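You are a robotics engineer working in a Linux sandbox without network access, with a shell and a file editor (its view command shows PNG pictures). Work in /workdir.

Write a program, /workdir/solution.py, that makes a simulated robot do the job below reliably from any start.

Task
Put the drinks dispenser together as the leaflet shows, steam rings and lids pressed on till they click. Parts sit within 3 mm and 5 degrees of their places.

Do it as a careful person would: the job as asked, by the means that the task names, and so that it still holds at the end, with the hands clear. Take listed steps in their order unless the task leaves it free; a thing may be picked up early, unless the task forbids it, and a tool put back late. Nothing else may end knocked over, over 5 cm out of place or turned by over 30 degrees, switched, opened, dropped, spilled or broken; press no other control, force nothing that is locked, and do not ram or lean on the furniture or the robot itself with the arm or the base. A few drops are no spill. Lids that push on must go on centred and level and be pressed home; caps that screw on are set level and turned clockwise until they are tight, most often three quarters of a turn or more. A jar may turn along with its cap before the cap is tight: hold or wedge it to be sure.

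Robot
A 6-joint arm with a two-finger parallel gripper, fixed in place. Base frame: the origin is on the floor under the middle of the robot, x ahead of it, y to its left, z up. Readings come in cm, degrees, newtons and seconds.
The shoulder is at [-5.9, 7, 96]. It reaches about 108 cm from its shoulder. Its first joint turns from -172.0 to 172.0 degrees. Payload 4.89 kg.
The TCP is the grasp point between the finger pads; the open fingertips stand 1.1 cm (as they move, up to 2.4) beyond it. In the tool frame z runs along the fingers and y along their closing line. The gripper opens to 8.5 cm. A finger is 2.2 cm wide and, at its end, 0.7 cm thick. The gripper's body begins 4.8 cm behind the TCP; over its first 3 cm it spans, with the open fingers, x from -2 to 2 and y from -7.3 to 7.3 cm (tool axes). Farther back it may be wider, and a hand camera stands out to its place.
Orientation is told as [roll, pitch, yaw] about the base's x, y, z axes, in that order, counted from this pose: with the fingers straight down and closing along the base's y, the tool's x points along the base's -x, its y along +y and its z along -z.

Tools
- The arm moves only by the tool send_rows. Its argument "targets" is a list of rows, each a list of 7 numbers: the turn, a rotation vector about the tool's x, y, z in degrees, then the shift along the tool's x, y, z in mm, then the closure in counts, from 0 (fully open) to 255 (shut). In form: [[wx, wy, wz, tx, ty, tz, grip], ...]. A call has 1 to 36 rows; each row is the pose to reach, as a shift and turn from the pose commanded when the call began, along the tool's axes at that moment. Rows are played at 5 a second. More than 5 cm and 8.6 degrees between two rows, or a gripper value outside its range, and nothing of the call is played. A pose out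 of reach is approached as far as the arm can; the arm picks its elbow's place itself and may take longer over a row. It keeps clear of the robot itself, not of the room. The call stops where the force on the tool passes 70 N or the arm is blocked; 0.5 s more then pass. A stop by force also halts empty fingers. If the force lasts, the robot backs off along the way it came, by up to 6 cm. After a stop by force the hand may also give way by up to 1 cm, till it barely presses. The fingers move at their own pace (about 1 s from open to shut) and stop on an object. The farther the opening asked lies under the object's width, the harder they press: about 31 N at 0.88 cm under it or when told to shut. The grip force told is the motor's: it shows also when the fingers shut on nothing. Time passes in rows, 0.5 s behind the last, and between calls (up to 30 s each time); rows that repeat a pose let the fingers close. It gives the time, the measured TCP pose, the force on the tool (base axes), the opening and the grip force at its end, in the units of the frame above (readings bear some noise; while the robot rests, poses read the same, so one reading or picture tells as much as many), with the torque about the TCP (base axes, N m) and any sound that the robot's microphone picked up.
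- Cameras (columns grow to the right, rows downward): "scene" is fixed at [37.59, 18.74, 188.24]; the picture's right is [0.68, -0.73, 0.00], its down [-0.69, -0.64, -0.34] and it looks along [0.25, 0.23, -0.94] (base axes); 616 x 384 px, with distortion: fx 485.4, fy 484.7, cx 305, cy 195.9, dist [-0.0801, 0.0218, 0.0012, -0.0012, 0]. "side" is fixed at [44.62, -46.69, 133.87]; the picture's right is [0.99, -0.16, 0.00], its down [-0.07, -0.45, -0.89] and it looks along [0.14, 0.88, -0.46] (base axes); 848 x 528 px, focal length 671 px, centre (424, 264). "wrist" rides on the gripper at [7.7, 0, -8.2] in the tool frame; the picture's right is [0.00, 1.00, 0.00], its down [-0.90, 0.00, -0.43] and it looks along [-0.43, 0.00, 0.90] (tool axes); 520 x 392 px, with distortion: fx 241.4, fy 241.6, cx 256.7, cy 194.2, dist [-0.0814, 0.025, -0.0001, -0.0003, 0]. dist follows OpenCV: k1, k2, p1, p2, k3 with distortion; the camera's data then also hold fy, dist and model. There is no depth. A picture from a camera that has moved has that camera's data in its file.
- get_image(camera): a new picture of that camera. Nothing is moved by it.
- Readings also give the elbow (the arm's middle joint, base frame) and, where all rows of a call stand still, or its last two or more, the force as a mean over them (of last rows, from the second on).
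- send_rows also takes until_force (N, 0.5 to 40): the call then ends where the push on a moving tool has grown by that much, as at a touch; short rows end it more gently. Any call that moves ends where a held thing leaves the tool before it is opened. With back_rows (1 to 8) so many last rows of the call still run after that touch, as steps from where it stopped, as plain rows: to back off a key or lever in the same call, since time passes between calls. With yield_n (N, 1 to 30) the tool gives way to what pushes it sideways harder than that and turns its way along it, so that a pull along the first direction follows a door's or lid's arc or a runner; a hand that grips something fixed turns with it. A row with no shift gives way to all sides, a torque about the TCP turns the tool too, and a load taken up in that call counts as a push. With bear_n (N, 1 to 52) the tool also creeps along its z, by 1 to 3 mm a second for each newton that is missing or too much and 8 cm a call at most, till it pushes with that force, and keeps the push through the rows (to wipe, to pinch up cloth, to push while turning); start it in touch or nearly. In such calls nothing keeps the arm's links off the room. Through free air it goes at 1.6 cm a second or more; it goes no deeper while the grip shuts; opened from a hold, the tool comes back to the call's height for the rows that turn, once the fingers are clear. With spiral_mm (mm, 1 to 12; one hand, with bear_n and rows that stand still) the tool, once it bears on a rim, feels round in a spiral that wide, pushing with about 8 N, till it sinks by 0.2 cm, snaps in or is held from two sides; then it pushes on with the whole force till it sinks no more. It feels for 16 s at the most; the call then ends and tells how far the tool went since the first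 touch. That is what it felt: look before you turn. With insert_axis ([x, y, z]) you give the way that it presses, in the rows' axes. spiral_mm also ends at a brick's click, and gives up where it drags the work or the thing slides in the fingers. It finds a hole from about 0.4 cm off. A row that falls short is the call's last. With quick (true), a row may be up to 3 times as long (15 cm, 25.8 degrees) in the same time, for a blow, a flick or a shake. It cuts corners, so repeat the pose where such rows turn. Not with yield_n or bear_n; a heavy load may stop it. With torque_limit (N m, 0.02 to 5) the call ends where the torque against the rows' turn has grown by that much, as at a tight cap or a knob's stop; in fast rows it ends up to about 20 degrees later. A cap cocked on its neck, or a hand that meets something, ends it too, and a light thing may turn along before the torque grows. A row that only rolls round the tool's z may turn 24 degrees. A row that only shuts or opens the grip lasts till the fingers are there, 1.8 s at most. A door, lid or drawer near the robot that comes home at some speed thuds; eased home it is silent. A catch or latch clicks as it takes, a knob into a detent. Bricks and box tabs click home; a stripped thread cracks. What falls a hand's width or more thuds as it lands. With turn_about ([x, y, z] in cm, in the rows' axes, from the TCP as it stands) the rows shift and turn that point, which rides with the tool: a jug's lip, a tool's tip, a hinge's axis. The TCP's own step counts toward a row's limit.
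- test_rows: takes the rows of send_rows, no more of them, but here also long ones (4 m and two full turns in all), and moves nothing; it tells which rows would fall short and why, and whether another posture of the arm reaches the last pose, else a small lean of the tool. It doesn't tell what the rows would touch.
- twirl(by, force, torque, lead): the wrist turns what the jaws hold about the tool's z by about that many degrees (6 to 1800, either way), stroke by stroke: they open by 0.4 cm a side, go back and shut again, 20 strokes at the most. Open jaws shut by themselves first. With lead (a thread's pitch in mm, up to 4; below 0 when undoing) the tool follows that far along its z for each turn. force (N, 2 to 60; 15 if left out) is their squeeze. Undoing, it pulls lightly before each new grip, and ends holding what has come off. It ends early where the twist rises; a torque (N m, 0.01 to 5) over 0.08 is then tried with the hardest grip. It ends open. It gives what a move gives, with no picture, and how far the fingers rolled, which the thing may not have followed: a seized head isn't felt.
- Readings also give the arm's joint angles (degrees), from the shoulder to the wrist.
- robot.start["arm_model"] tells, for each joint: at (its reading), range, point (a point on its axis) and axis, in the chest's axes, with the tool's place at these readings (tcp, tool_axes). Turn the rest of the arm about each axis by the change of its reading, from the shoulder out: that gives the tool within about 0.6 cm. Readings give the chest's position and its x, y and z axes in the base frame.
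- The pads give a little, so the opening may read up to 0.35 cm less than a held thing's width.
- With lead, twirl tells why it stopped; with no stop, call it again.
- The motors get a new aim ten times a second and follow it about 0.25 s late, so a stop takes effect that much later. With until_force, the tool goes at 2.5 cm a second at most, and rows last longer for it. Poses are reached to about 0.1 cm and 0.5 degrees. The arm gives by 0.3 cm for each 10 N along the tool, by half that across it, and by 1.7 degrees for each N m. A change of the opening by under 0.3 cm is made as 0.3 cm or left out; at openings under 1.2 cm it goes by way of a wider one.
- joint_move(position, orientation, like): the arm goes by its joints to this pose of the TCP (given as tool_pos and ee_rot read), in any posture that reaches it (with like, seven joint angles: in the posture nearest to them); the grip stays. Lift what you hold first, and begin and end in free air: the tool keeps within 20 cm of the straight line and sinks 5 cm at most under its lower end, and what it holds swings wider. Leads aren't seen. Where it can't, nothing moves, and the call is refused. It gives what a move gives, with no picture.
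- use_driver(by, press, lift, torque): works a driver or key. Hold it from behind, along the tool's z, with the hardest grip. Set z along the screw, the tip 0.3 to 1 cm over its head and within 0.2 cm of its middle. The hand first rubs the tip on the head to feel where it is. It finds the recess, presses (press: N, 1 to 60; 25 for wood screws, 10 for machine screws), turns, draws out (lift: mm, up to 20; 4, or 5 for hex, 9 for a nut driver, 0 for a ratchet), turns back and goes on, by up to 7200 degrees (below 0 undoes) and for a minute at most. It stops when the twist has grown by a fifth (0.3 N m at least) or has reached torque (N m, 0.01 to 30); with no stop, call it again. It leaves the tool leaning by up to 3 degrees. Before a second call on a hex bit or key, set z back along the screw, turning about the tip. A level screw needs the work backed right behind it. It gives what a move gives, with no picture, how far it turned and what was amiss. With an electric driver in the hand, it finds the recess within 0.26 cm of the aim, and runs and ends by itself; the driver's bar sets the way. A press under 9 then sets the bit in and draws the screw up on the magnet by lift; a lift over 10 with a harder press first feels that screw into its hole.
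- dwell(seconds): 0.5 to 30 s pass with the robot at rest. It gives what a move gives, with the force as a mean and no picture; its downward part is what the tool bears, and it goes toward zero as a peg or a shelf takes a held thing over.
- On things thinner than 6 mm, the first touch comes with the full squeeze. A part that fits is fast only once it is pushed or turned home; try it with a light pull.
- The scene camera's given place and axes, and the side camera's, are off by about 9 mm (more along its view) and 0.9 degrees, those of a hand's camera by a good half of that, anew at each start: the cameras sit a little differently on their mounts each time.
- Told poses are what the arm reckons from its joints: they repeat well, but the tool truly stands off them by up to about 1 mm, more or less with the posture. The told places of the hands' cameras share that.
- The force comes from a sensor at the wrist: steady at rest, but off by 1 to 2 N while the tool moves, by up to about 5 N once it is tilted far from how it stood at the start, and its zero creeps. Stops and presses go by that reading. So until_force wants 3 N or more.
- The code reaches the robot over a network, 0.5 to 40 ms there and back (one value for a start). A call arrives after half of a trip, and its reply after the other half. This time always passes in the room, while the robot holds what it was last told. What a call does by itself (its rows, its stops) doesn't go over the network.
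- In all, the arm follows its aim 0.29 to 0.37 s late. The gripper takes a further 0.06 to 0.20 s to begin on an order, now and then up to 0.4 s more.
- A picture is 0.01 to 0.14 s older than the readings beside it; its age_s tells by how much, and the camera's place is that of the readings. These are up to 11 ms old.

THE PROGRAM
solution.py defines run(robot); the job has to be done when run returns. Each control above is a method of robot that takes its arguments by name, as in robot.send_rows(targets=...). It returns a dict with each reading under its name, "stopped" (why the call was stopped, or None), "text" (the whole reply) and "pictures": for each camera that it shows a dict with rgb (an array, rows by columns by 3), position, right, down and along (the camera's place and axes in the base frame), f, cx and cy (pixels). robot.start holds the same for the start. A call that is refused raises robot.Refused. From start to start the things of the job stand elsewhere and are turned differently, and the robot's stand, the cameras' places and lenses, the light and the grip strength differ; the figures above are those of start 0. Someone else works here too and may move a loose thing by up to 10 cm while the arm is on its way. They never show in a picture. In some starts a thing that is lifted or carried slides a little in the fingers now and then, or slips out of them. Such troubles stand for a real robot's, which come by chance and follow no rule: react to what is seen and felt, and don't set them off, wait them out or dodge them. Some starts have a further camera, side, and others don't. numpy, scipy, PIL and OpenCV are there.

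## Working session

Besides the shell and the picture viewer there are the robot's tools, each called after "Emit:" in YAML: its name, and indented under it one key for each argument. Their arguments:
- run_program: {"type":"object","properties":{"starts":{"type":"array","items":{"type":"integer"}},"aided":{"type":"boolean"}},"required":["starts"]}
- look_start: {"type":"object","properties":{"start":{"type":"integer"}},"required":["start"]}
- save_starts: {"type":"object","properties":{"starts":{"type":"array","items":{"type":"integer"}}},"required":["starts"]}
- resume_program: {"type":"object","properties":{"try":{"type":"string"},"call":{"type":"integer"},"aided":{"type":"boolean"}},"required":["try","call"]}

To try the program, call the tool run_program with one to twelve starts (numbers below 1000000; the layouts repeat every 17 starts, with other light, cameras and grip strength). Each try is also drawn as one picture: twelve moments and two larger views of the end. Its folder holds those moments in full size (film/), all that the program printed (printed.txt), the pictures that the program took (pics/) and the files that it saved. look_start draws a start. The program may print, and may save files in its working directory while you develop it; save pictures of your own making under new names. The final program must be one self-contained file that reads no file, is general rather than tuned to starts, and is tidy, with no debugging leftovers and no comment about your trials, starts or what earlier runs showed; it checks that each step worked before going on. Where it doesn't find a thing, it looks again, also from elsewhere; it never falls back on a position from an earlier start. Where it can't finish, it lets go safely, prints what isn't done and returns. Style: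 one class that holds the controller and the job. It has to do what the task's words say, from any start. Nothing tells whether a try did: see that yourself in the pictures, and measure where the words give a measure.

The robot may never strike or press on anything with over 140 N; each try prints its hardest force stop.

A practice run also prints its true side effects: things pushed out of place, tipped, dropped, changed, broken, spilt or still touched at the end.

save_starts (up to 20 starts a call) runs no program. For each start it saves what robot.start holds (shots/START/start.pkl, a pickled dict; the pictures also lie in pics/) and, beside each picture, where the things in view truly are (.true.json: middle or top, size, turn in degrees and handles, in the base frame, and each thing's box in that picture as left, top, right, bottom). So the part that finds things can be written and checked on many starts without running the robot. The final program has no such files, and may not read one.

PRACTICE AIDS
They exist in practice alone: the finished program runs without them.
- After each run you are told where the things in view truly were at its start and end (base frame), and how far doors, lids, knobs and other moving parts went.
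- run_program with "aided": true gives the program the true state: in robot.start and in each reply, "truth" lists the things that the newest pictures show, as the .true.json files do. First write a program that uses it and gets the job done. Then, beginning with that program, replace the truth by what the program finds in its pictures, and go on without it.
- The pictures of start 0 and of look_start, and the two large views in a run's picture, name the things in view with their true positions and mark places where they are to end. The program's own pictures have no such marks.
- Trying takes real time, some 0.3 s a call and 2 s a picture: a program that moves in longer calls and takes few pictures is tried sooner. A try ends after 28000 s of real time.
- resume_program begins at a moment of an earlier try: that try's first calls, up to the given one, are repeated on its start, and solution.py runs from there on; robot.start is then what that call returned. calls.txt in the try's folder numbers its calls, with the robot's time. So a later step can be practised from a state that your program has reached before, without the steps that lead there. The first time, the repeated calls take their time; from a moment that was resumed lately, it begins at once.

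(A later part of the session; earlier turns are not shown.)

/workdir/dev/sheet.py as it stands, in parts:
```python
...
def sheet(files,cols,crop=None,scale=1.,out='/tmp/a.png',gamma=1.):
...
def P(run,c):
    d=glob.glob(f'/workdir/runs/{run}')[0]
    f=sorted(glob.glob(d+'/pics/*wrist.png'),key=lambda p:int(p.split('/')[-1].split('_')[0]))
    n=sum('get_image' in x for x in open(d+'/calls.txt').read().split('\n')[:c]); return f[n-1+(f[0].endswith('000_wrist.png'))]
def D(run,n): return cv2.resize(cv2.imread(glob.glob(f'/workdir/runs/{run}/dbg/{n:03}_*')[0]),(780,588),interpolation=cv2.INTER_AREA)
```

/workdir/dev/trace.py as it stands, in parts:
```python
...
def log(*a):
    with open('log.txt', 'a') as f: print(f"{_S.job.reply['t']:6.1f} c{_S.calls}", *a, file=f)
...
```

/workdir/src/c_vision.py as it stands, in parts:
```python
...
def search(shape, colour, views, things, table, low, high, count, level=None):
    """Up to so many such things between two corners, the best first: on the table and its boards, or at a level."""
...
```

```bash
cd /workdir && cat > dev/l.py <<'E'
import sys,re,glob
# l.py RUN from_call to_call [regex to keep]
rows=open(glob.glob(f'/workdir/runs/{sys.argv[1]}/log.txt')[0]).read().split('\n')
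for x in rows:
    m=re.match(r'\s*([\d.]+) c(\d+) (.*)',x)
    if not m or not int(sys.argv[2])<=int(m[2])<=int(sys.argv[3]): continue
    t=m[3].strip()
    if len(sys.argv)>4:
        if not re.search(sys.argv[4],t): continue
    elif re.match(r'steady|seat|width|body \d+ .* m0\.[5-9]',t): continue
    t=re.sub(r'\s+',' ',t).replace('[ ','[').replace(' ]',']'); t=re.sub(r'(?<![\d])0\.(?=\d)','.',t); t=re.sub(r' real\d+| was\[.*?\]| body\[.*?\]|final=','',t).replace("'until_force': ",'u').replace('stopped in ','')
    print(m[2],t[:170])
E
python dev/l.py 023_start4 0 2000 '==|!!|stock|in reach|look_over' | uniq -f1 | head -70 | paste -sd'|' | cut -c1-3000; echo; python dev/l.py 023_start8 0 400 '==|!!|stock|located' | uniq -f1 | head -50 | paste -sd'|'
```

```text
38 stock True [-.27 -.1 -.31 -0. 1.03 -.3] body:.67 leaflet:.83t60 board:.00 board:.00 holder:.74 holder:.81 holder:.82 canister:.70 canister:.67 canister:.64 lid:.69t13 lid|76 body in reach False|76 body in reach True|76 == step 0 drip pan|98 == step 1 drip grid|170 == step 2 nozzle|213 == step 3 nozzle|230 == step 4 nozzle|275 == step 5 funnel|292 == step 6 funnel|309 == step 7 funnel|326 == step 8 steam ring|350 == step 9 steam ring|374 == step 10 steam ring|397 == step 11 canister|414 == step 12 canister|431 == step 13 canister|448 == step 14 stirrer|465 == step 15 stirrer|487 == step 16 stirrer|548 == step 17 lid|572 == step 18 lid|600 == step 19 lid|638 look_over 20 16|638 == step 5 funnel|684 !! no grip on the part|688 == step 5 funnel|759 !! part not found|763 == step 5 funnel|850 !! the part isn't where it was|855 == step 5 funnel|875 !! no hold on the part|880 == step 5 funnel|901 !! no hold on the part|906 == step 5 funnel|921 !! the part isn't where it was|926 == step 5 funnel|941 !! the part isn't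 where it was|946 == step 5 funnel|962 !! the part isn't where it was|967 == step 5 funnel|975 !! the part isn't where it was|980 == step 5 funnel|1000 !! no hold on the part|1005 == step 5 funnel|1013 !! the part isn't where it was|1018 == step 5 funnel|1034 !! the part isn't where it was|1039 == step 5 funnel|1055 !! the part isn't where it was

38 stock True [.18 .11 -.29 .78 .02 0.] body:.76 leaflet:.89t60 board:.00 board:.00 holder:.63 holder:.65 holder:.63 canister:.64 canister:.64 canister:.58 lid:.63t16 lid:.6|38 == step 0 drip pan|42 located pan m.68 [86.3 27.13 75.69] tilt0 true[0. -.03 .01]|60 == step 1 drip grid|65 located grid m.70 [77.61 20.99 75.53] tilt0 true[-.01 .01 -.03]|80 == step 1 drip grid|85 located grid m.69 [61.95 36.08 86.18] tilt1 true[.05 -.08 .02]|108 == step 2 nozzle|125 == step 3 nozzle|142 == step 4 nozzle|159 == step 5 funnel|176 == step 6 funnel|193 == step 7 funnel|198 located funnel m.48 [89.32 8.14 76.23] tilt72 true[-.02 -.04 -.03]|214 == step 8 steam ring|236 == step 9 steam ring|274 !! the part didn't go in|282 == step 9 steam ring|287 located ring m.66 [66.67 11.87 78.64] tilt0|323 located ring m.67 [57.38 41.96 86.67] tilt6|323 == step 9 steam ring|327 located ring m.50 [57.38 41.94 86.63] tilt6|327 !! no grip on the part|331 == step 9 steam ring|335 located ring m.60 [57.36 41.99 86.67] tilt6|335 !! no grip on the part|339 == step 9 steam ring|343 located ring m.53 [57.37 41.96 86.66] tilt6|343 !! no grip on the part|347 == step 9 steam ring|351 located ring m.58 [57.35 42. 86.69] tilt7|351 !! no grip on the part|355 == step 9 steam ring|359 located ring m.53 [57.35 41.97 86.66] tilt7|359 !! no grip on the part|363 == step 9 steam ring|367 located ring m.63 [57.37 41.98 86.64] tilt7|367 !! no grip on the part|371 == step 9 steam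 ring|375 located ring m.54 [57.36 41.96 86.68] tilt7|375 !! no grip on the part|379 == step 9 steam ring|383 located ring m.62 [57.38 41.99 86.65] tilt6|383 !! no grip on the part|387 == step 9 steam ring|391 located ring m.53 [57.35 41.97 86.71] tilt7|391 !! no grip on the part|395 == step 9 steam ring|399 located ring m.58 [57.39 41.97 86.64] tilt6|399 !! no grip on the part
```

```bash
cd /workdir && python dev/l.py 023_start4 480 572; python dev/l.py 023_start4 630 638 'refit|body'; echo; python dev/l.py 023_start8 176 275 | grep -v "home? True"
```

```text
481 hold stirrer m.63 w1.4 [.02 -.03 0.] [.03 .03 -.05] true[-.07 -.12 .03] #60
484 lead_in True tool-way [-.02 -.06 -.15]
487 refit stirrer v1 m.62 e4.0 g.75 tilt0 [.05 .12 -0.] true[-.09 -.1 .01] #61
487 home? True [-.15 .02 -0. -.29 -.01 -179.41]
487 == step 16 stirrer
492 refit stirrer v2 m.64 e8.4 g.66 flat [.11 -.04 -.02] true[-.21 -.02 -.11]
492 located stirrer m.64 [25.01 85.62 75.41] tilt103 true[-.21 -.02 -.11]
492 grasp stirrer white False cost14.3 w3.8 lean2 phi105 st76
496 refit stirrer v1 m.62 e5.0 g.62 flat [-0. -.07 -0.] true[-.2 .05 -.11] #62
503 body 1 [.04 -.04 0. -.12] m.00 e-.0
503 hold stirrer m.40 w3.68 [.05 -.03 0.] [-.01 .01 .03] true[-.15 0. -.08] #63
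507 == step 16 stirrer
512 refit stirrer v2 m.38 e2.7 g.38 tilt89 [-.46 -.06 -.32] true[-.44 .11 -.38] #65
512 located stirrer m.65 [73.45 31.46 76.43] tilt103 true[-.15 .04 -.13]
512 grasp stirrer white False cost15.5 w3.8 lean43 phi60 st51
515 refit stirrer v1 m.65 e5.8 g.65 flat [-.11 -.04 -0.] true[-.04 .08 -.13] #66
522 hold stirrer m.43 w3.68 [0. .02 -0.] [0. 0. -.06] true[.02 -.05 -.08] #67
524 feel short .20 [0. .03 -.2]
526 == step 16 stirrer
531 refit stirrer v2 m.70 e9.0 g.75 flat [.07 -.13 0.] true[-.07 -.02 -.08]
531 located stirrer m.70 [42.27 73.32 77.88] tilt0 true[-.07 -.02 -.08]
531 grasp stirrer white True cost.3 w1.4 lean0 phi0 st71
535 refit stirrer v1 m.42 e2.3 g.67 flat [-.04 .05 -0.] true[-.03 -.07 -.08] #68
542 hold stirrer m.52 w1.4 [-.03 -.03 -0.] [.04 .02 -.05] true[-.06 -.08 .06] #69
545 lead_in True tool-way [.02 0. -.07]
548 refit stirrer v1 m.59 e3.6 g.79 tilt0 [.06 .05 0.] true[-.1 -.03 .02] #70
548 home? True [-.05 .04 .01 -.18 -.08 -179.91]
548 == step 17 lid
548 grasp lid orange True cost1.1 w3.5 lean10 phi10 st58
552 refit lid v1 m.66 e4.9 g.66 flat [.04 .06 -0.] #71
559 hold lid m.60 w3.6 [-.12 0. .15] [-.02 -.83 .11] #72
562 lead_in True tool-way [-.06 -.03 -0.]
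565 refit lid v1 m.73 e5.8 g.73 tilt0 [.02 .06 .03] #73
565 home? True [-.05 -.02 .03 .06 -.24 -179.93]
570 > {u28} heard: snap | row 18: touch [-1.3 1.2 4.3]
570 feel short 2.18 [.01 -.05 -2.18]
572 press True
572 == step 18 lid
638 body 4 [-0. -0. .03 .06] m.65 e15.3
638 refit pan v4 m.55 e6.0 g.55 tilt5 [.08 .09 .02] true[.01 -.01 -.14]
638 refit grid v4 m.66 e14.8 g.66 tilt3 [-.03 .02 .01] true[.01 -.06 -.15]
638 refit nozzle v4 m.00 e-.4 g.00 tilt1 [-0. 0. 0.] true[.05 .16 -.16]
638 refit nozzle v4 m.00 e-.0 g.00 tilt0 [0. 0. 0.] true[.04 .03 -.13]
638 refit nozzle v4 m.12 e-.5 g.35 tilt1 [.09 -.06 .03] true[-.1 .1 -.16]
638 refit funnel v4 m.09 e-2.4 g.16 tilt2 [.35 -.09 -.17]
638 refit funnel v4 m.69 e7.2 g.77 tilt0 [.06 .04 -.02] true[-.06 .05 -.1]
638 refit funnel v4 m.62 e6.3 g.72 tilt0 [.03 .01 .02] true[-.11 .1 -.1]
638 refit ring v4 m.04 e-4.0 g.12 tilt4 [.01 .01 -.02]
638 refit ring v4 m.76 e9.9 g.76 tilt0 [.07 -.01 -.09]
638 refit ring v4 m.70 e8.9 g.70 tilt0 [-.02 -.06 -.08]
638 refit canister v4 m.08 e-4.2 g.20 tilt2 [-.01 .03 0.]
638 refit canister v4 m.63 e10.3 g.63 tilt0 [.03 -.02 .08] true[-.08 .06 -.18]
638 refit canister v4 m.54 e7.7 g.54 tilt1 [.03 .05 .09] true[-.05 .06 -.2]
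638 refit stirrer v4 m.00 e-.0 g.00 tilt0 [0. 0. 0.]
638 refit stirrer v4 m.00 e-.0 g.00 tilt0 [0. 0. 0.] true[-.09 -.09 0.]
638 refit stirrer v4 m.00 e-.0 g.00 tilt0 [0. 0. 0.] true[.02 .07 0.]
638 refit lid v4 m.07 e-4.8 g.18 tilt2 [-.54 -.19 -.01]
638 refit lid v4 m.71 e12.0 g.71 tilt0 [-.08 -.01 0.]
638 refit lid v4 m.69 e11.2 g.69 tilt1 [-.04 .09 .11]

176 refit funnel v1 m.68 e6.2 g.68 tilt0 [-.11 -.07 -.01] true[.02 -.02 -.01] #21
176 == step 6 funnel
176 grasp funnel white True cost.4 w5.2 lean0 phi0 st62
180 refit funnel v1 m.61 e5.2 g.61 flat [-0. .04 0.] true[.02 -.06 .01] #22
187 hold funnel m.44 w5.12 [-.05 -0. -.01] [-0. -.01 0.] true[.03 -.01 .02] #23
190 lead_in True tool-way [-.04 .01 -.05]
193 refit funnel v1 m.60 e5.0 g.60 tilt0 [-.01 -.13 -.01] true[.01 -.03 -.02] #24
193 == step 7 funnel
198 refit funnel v2 m.48 e5.2 g.49 flat [-.1 .17 -.01] true[-.02 -.04 -.03] #26
198 located funnel m.48 [89.32 8.14 76.23] tilt72 true[-.02 -.04 -.03]
198 grasp funnel white True cost4.3 w5.2 lean29 phi45 st76
202 refit funnel v1 m.55 e4.2 g.55 flat [-.04 -.05 -0.] true[.01 .01 -.03] #27
208 hold funnel m.60 w5.2 [.06 -0. .01] [-0. .05 .01] true[.01 .01 -.09] #28
211 lead_in True tool-way [-.04 -0. .03]
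214 refit funnel v1 m.69 e6.2 g.69 tilt0 [-.05 .04 -.01] true[-.04 .01 0.] #29
214 == step 8 steam ring
214 grasp ring blue True cost2.4 w5.2 lean0 phi0 st49
217 refit ring v1 m.49 e2.6 g.49 flat [.01 -.05 -0.] true[.01 .01 .02] #30
223 hold ring m.48 w5.16 [.02 0. 0.] [0. .01 -0.] true[.05 -.03 .04] #31
226 feel short .25 [-.02 .05 -.24]
226 lead_in True tool-way [.05 -.03 .14]
229 refit ring v1 m.60 e3.8 g.60 tilt0 [-.12 -.1 0.] true[.03 -.08 .1] #32
234 > {u28} heard: snap | row 15: touch [-1.5 .2 2.1]
234 feel short 2.16 [-.09 -.05 -2.15]
236 press True
236 == step 9 steam ring
236 grasp ring blue True cost2.4 w5.2 lean0 phi0 st51
240 refit ring v1 m.50 e2.8 g.50 flat [.01 .03 -0.] #33
247 hold ring m.47 w5.08 [-.09 0. -.61] [0. -3.05 0.] #34
249 > {u5} row 6: touch [.1 1.3 -.4]
249 feel short .61 [.01 .01 -.61]
250 > {'bear_n': 8} mean force: [-.14, .73, 7.0] | the tool went since the first touch: [-.25, .06, -.03] [2.8 0. 6.6]
251 > {'bear_n': 1} mean force: [.89, -.2, 2.91] [.7 -.1 1.7]
252 > {u5} row 4: touch [0. .3 .7]
252 feel short .63 [.08 -.03 -.62]
252 lead_in False tool-way [-.36 -.15 .52]
256 hold ring m.45 w5.08 [.03 0. 0.] [-0. .02 -0.] #35
259 > {u5} row 6: touch [.1 0. -.5]
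259 feel short .67 [.05 -.05 -.67]
260 > {'bear_n': 8} mean force: [-.87, .33, 7.0] | the tool went since the first touch: [-.21, -.07, -.11] [1.6 1.1 7.1]
261 > {'bear_n': 1} mean force: [1.89, 1.37, 2.59] [1.8 1.7 1.4]
262 > {u5} row 3: touch [.1 -.3 .2]
262 feel short .53 [-.03 -.02 -.53]
262 lead_in False tool-way [-.24 -.18 .43]
266 hold ring m.44 w5.08 [.15 .01 -.19] [.01 4.95 -0.] #36
269 > {u5} row 6: touch [-.9 .5 -.1]
269 feel short .75 [.03 .05 -.75]
270 > {'bear_n': 8} mean force: [-1.05, -.33, 6.74] | the tool went since the first touch: [.14, .04, -.12] [2.3 1.5 4.7]
271 > {'bear_n': 1} mean force: [2.38, 1.44, 2.01] [2.4 1.2 1.1]
272 > {u5} row 4: touch [1.2 1.5 -.7]
272 feel short .64 [.02 -.02 -.64]
272 lead_in False tool-way [.02 .02 .54]
274 !! the part didn't go in
```

```bash
cd /workdir/dev && python - <<'E'
from sheet import *
ims=[D('023_start8',n)[60:452,130:650] for n in (31,34,35,36)]
c=[int(x.split()[0]) for x in open('/workdir/runs/023_start4/calls.txt') if 'get_image' in x]
ims+=[cv2.imread(P('023_start4',k)) for k in [x for x in c if x<=638][-4:]]
sheet(ims,4)
E
```

```text
(no output)
```

View /tmp/a.png

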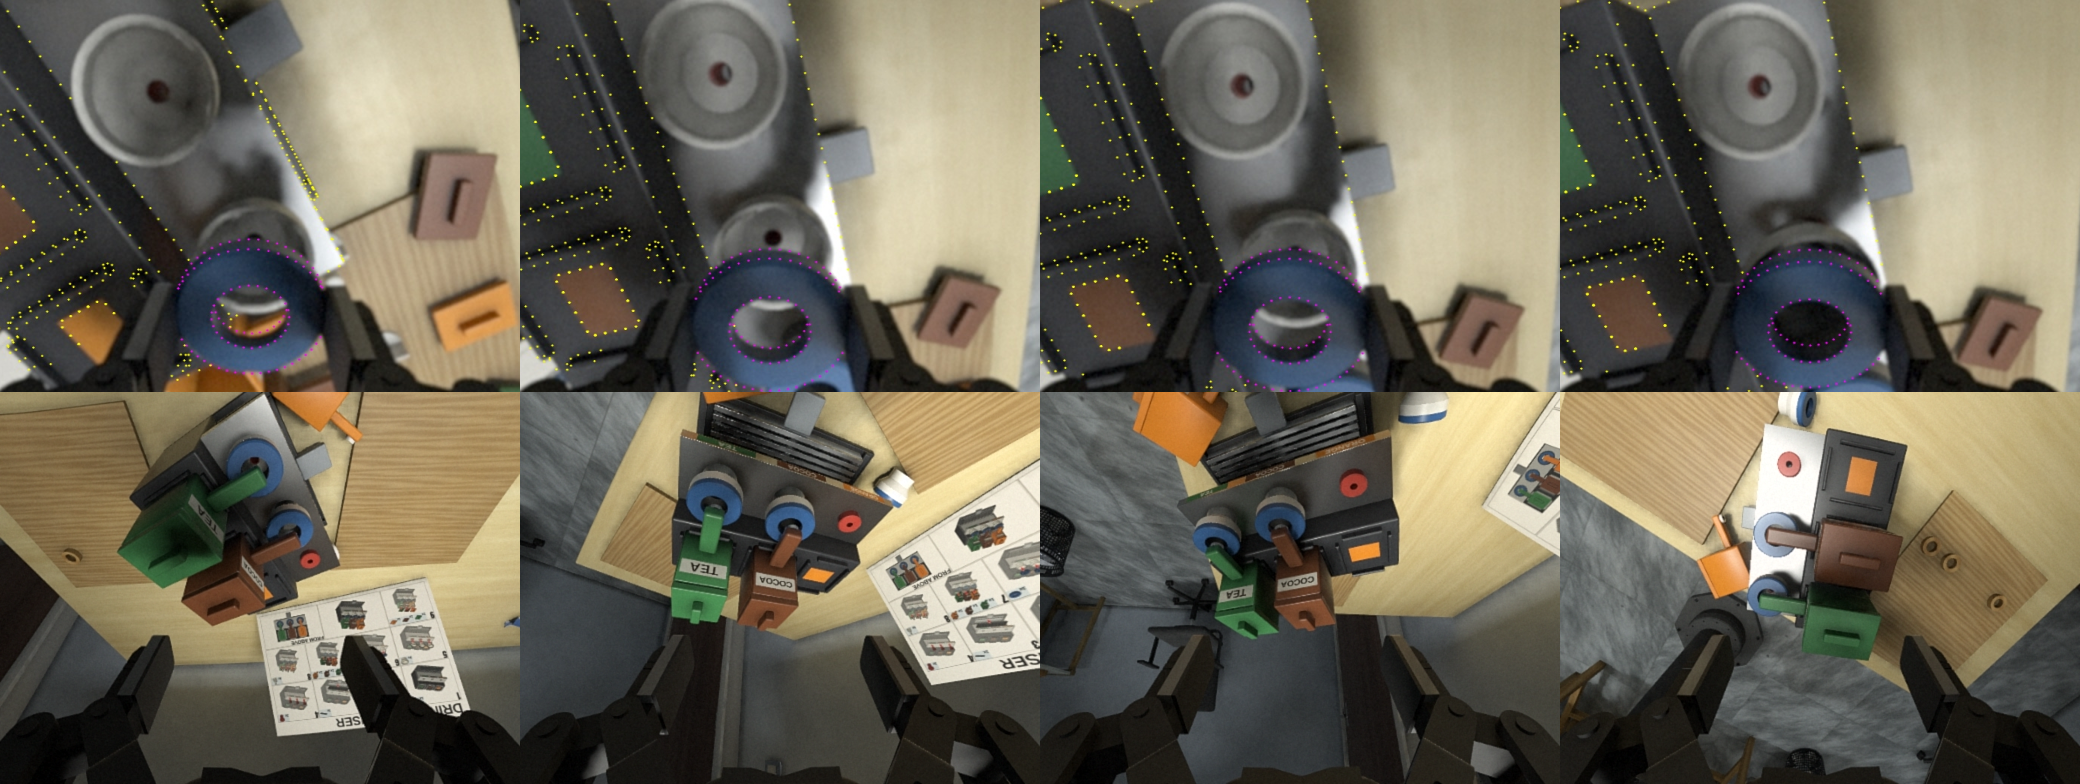

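```bash
cd /workdir && python dev/l.py 023_start4 572 637; sed -n '600,638p' runs/023_start4/calls.txt | paste -sd' '; ls runs/023_start4/film; python dev/l.py 023_start12 440 500 '==|!!|look_over|grid|located'
```

```text
572 press True
572 == step 18 lid
573 > {} row 7: the held thing left the tool [.7 -.2 .4]
574 > {} heard: thud [1.1 .4 .9]
577 refit lid v1 m.71 e6.1 g.71 tilt1 [.02 .03 -.02] #74
577 located lid m.71 [41.05 60.64 76.42] tilt1
577 grasp lid brown True cost.4 w1.0 lean1 phi0 st59
581 refit lid v1 m.65 e4.7 g.65 tilt1 [.01 .03 0.] #75
587 hold lid m.67 w1.0 [-.06 -.02 -.01] [0. .03 -0.] #76
590 > {u5} row 7: touch [.2 -.4 1.8]
590 feel short .30 [-.03 -.03 -.3]
590 lead_in True tool-way [-.03 .02 .2]
593 refit lid v1 m.66 e4.6 g.66 tilt1 [.17 .06 .01] #77
593 home? True [-.13 .15 0. -.47 -.66 -179.44]
598 > {u28} heard: snap | row 16: touch [.1 .8 4.7]
598 feel short 2.21 [-.05 .04 -2.21]
600 press True
600 == step 19 lid
605 refit lid v2 m.71 e8.6 g.71 tilt13 [.05 -.02 -.14]
605 located lid m.71 [22.18 74.32 75.99] tilt13
605 grasp lid green True cost.9 w1.0 lean13 phi0 st66
609 refit lid v1 m.66 e4.6 g.66 tilt14 [.02 .05 -0.] #78
616 hold lid m.59 w1.0 [-.04 -.02 -.13] [.01 .07 -.09] #79
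619 > {u5} row 7: touch [.3 -.6 1.3]
619 feel short .25 [-.01 .01 -.25]
619 lead_in True tool-way [0. .01 .15]
620 > {} mean force: [.14, -.65, 1.0] | heard: snap [.1 -.5 .7]
622 refit lid v1 m.73 e5.4 g.73 tilt1 [.1 -.04 .01] #80
622 home? True [-.01 .14 .02 .48 .42 .33]
627 > {u28} row 16: touch [1. .8 3.4]
627 feel short 2.31 [-.06 0. -2.31]
629 press True
600 1175.8 s send_rows 601 1179.5 s send_rows 602 1181.3 s send_rows 603 1181.3 s get_image 604 1184.9 s send_rows 605 1184.9 s get_image 606 1187.2 s send_rows 607 1189.9 s send_rows 608 1190.9 s send_rows 609 1190.9 s get_image 610 1194.5 s send_rows 611 1195.5 s send_rows 612 1197.0 s send_rows 613 1198.6 s send_rows 614 1205.1 s send_rows 615 1206.1 s send_rows 616 1206.2 s get_image 617 1208.2 s send_rows 618 1209.2 s send_rows 619 1211.6 s send_rows 620 1212.8 s send_rows 621 1214.8 s send_rows 622 1214.8 s get_image 623 1216.8 s send_rows 624 1218.2 s send_rows 625 1219.2 s send_rows 626 1221.0 s send_rows 627 1224.7 s send_rows 628 1225.5 s send_rows 629 1227.3 s send_rows 630 1230.3 s send_rows 631 1232.1 s send_rows 632 1232.1 s get_image 633 1234.8 s send_rows 634 1234.8 s get_image 635 1237.2 s send_rows 636 1237.2 s get_image 637 1240.4 s send_rows 638 1240.4 s get_image
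00_0s.png
01_82s.png
02_121s.png
03_196s.png
04_310s.png
05_440s.png
06_678s.png
07_889s.png
08_1100s.png
09_1355s.png
10_1596s.png
11_1961s.png
445 == step 19 lid
478 refit grid v4 m.55 e9.3 g.55 tilt3 [-.24 -.12 .46] true[.48 .21 -.57]
478 look_over 20 19
478 == step 1 drip grid
482 refit grid v2 m.72 e15.7 g.72 tilt1 [.09 -.01 -.06] true[.15 .1 -.04]
482 located grid m.75 [52.38 42.64 76.37] tilt0 true[.02 -.04 .13]
490 refit grid v4 m.65 e11.6 g.65 tilt4 [.19 .13 -.49] true[-.16 -.16 .61]
490 look_over 20 19
```

```bash
cd /workdir && a=$(grep -m1 "== step 8" runs/023_start6/log.txt | grep -o "c[0-9]*" | head -1 | tr -d c); python dev/l.py 023_start6 $a $((a+85)); echo; python dev/l.py 023_start13 0 500 'stock' ; grep stock runs/023_start13/log.txt | cut -c200-; python dev/l.py 023_start13 0 500 '== step 14|located stirrer|refit stirrer|neighbour' | head -12; echo; python dev/l.py 023_start3 0 200 | grep -B5 -A1 "no hold"
```

```text
279 refit funnel v1 m.69 e6.4 g.69 tilt0 [-.02 -.03 -.01] true[-.04 -.01 -.05] #35
279 home? True [-0. .04 -.01 -.29 .1 -134.99]
279 == step 8 steam ring
279 grasp ring blue True cost2.4 w5.2 lean0 phi0 st48
283 refit ring v1 m.54 e3.2 g.54 flat [-.01 0. -0.] true[.04 -.01 -.02] #36
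287 > {} row 5: the held thing left the tool [-.2 -.4 -.7]
287 !! the part slipped out
292 == step 8 steam ring
296 refit ring v2 m.08 e-2.7 g.20 tilt1 [.03 .01 .01] #38
304 refit ring v6 m.09 e-4.6 g.22 tilt1 [.02 .01 -.01] #40
304 located ring m.75 [62.38 19.2 75.16] tilt1 true[.02 0. .54]
304 grasp ring blue True cost3.7 w5.2 lean1 phi0 st48
307 refit ring v1 m.61 e3.9 g.61 tilt0 [.06 .03 .01] true[-.04 -.03 .53] #41
313 hold ring m.56 w5.2 [-.21 -0. .26] [0. -5.24 0.] true[-.24 .05 .67] #42
316 lead_in True tool-way [-.01 .02 -.13]
319 refit ring v1 m.59 e3.8 g.59 tilt1 [-.21 .09 0.] true[-0. .01 .52] #43
319 home? True [.17 -.15 -.01 .06 -.2 179.98]
324 > {u28} row 13: touch [0. -.3 3.3]
324 feel short 2.79 [-.03 -.02 -2.79]
327 > {u38} row 16: touch [.5 .4 4.3]
327 feel short 2.80 [-0. .04 -2.8]
329 press False
330 refit ring v1 m.62 e4.1 g.62 tilt1 [-.04 .11 -0.] true[-.06 0. .52] #44
330 home? False [.17 -.26 -.03 .5 .46 180.]
337 refit ring v4 m.65 e8.9 g.65 tilt1 [-.06 .09 .03] true[-.04 .02 .49]
337 home? False [.19 -.25 .02 .7 .63 -179.92]
341 refit ring v2 m.54 e4.6 g.54 tilt1 [-.08 .07 .11] true[-.02 .04 .41]
341 located ring m.54 [63.22 52.56 89.39] tilt1 true[-.02 .04 .41]
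341 home? False [.22 -.22 .1 -1.11 .79 -179.69]
341 == step 8 steam ring
345 refit ring v2 m.61 e5.5 g.61 tilt1 [.07 -.04 -.1] true[-.08 .08 .5]
345 located ring m.61 [63.28 52.52 89.3] tilt1 true[-.08 .08 .5]
345 home? True [.17 -.17 .01 -1.05 .59 -179.55]
350 > {u28} row 13: touch [-.1 .3 3.5]
350 feel short 2.75 [-.11 -.01 -2.75]
353 > {u38} row 16: touch [-.3 -.4 4.2]
353 feel short 2.76 [-.02 -0. -2.76]
355 press False
356 refit ring v1 m.53 e3.1 g.53 tilt2 [-.37 -.02 0.] true[-.01 -.1 .5] #45
356 home? False [.54 -.26 0. -2.01 .52 -179.52]
363 refit ring v4 m.58 e7.4 g.58 tilt1 [-.34 -.12 -0.] true[-.05 -0. .51]
363 home? False [.51 -.19 0. .56 .21 -179.48]

38 stock True [-.07 -.11 -.14 .29 .18 -.23] body:.76 leaflet:.49t57 board:.00 board:.00 holder:.79 holder:.83 holder:.79 canister:.69 canister:.66 canister:.62 lid:.71 lid:.
0.71t13 lid:0.68 ring:0.79 ring:0.76 ring:0.76t18 nozzle:0.81 nozzle:0.80 nozzle:0.72 pan:0.71 grid:0.66 funnel:0.80 funnel:0.79 funnel:0.75 stirrer:0.38 stirrer:0.39t66 stirrer:0.32
367 == step 14 stirrer
372 neighbour stirrer [0. 0. 0.] m.00
372 refit stirrer v2 m.25 e.1 g.25 flat [-.04 -.05 0.] #52
380 refit stirrer v6 m.29 e1.4 g.29 flat [-.01 .03 -0.] #54
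384 == step 14 stirrer
390 refit stirrer v3 m.32 e1.7 g.32 tilt14 [.06 -.39 .01] #56
390 located stirrer m.32 [79.18 82.15 76.72] tilt14
394 == step 14 stirrer
400 refit stirrer v3 m.30 e1.3 g.30 tilt15 [-.13 -.09 .14] #58
400 located stirrer m.30 [79.05 82.06 76.86] tilt15
404 == step 14 stirrer
410 refit stirrer v3 m.32 e1.7 g.32 tilt16 [.05 0. -.05] #60

77 located grid m.79 [73.65 23.46 75.49] tilt0 true[.05 .04 .01]
77 grasp grid grey False cost15.9 w5.6 lean0 phi0 st62
81 refit grid v1 m.68 e11.3 g.68 flat [-0. -.01 0.] true[.05 .05 .01] #4
82 > {u5} row 15: touch [-.1 -.1 .1]
82 feel short .60 [-0. -.07 -.6]
83 !! no hold on the part
88 == step 1 drip grid
--
92 located grid m.65 [72.47 28.8 75.49] tilt0 true[-.67 -.7 .01]
92 grasp grid grey False cost15.9 w5.6 lean0 phi0 st63
96 refit grid v1 m.59 e8.7 g.59 flat [.01 -.01 0.] true[-.68 -.69 .01] #7
97 > {u5} row 15: touch [.5 .1 2.]
97 feel short .61 [0. -.03 -.61]
98 !! no hold on the part
103 == step 1 drip grid
```

```bash
cd /workdir; ls; wc -l src/*.py; ls dev; ls runs | tail -30; cat dev/cfg.json
```

```text
dev
pics
runs
shots
solution.py
src
start0
  169 src/a_geometry.py
  178 src/b_shapes.py
  496 src/c_vision.py
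  333 src/d_planning.py
  666 src/e_job.py
 1842 total
all8.sh
ba.py
base.py
base2.py
blur.py
body.pkl
build.py
c1.py
cal.pkl
cam.py
cfg.json
collect.py
collect2.py
dims.py
ed.py
f1.py
f2.py
fitdev.py
kin.py
known
l.py
lg.sh
lib.py
matplotlib_free.py
p1.py
p2.py
p3.py
p4.py
p5.py
p6.py
p7.py
p8.py
p9.py
par.sh
rect.py
resume.pkl
sheet.py
st.py
t1.py
t10.py
t11.py
t12.py
t13.py
t14.py
t15.py
t16.py
t17.py
t18.py
t2.py
t3.py
t4.py
t5.py
t6.py
t7.py
t8.py
t9.py
trace.py
v1.py
v2.py
v3.py
vf.py
vk.py
vz.py
x0.py
x1.py
012_start14
013_start16
013_start7
014_start14
014_start16
015_start14
016_start14
017_start14
018_start14
019_start14
019_start16
020_start14
021_start14
022_start0
022_start1
022_start2
022_start3
022_start5
022_start7
023_start10
023_start11
023_start12
023_start13
023_start15
023_start16
023_start3
023_start4
023_start6
023_start8
023_start9
{"stop":20,"errors":12,"keep":1,"verbose":0}
```

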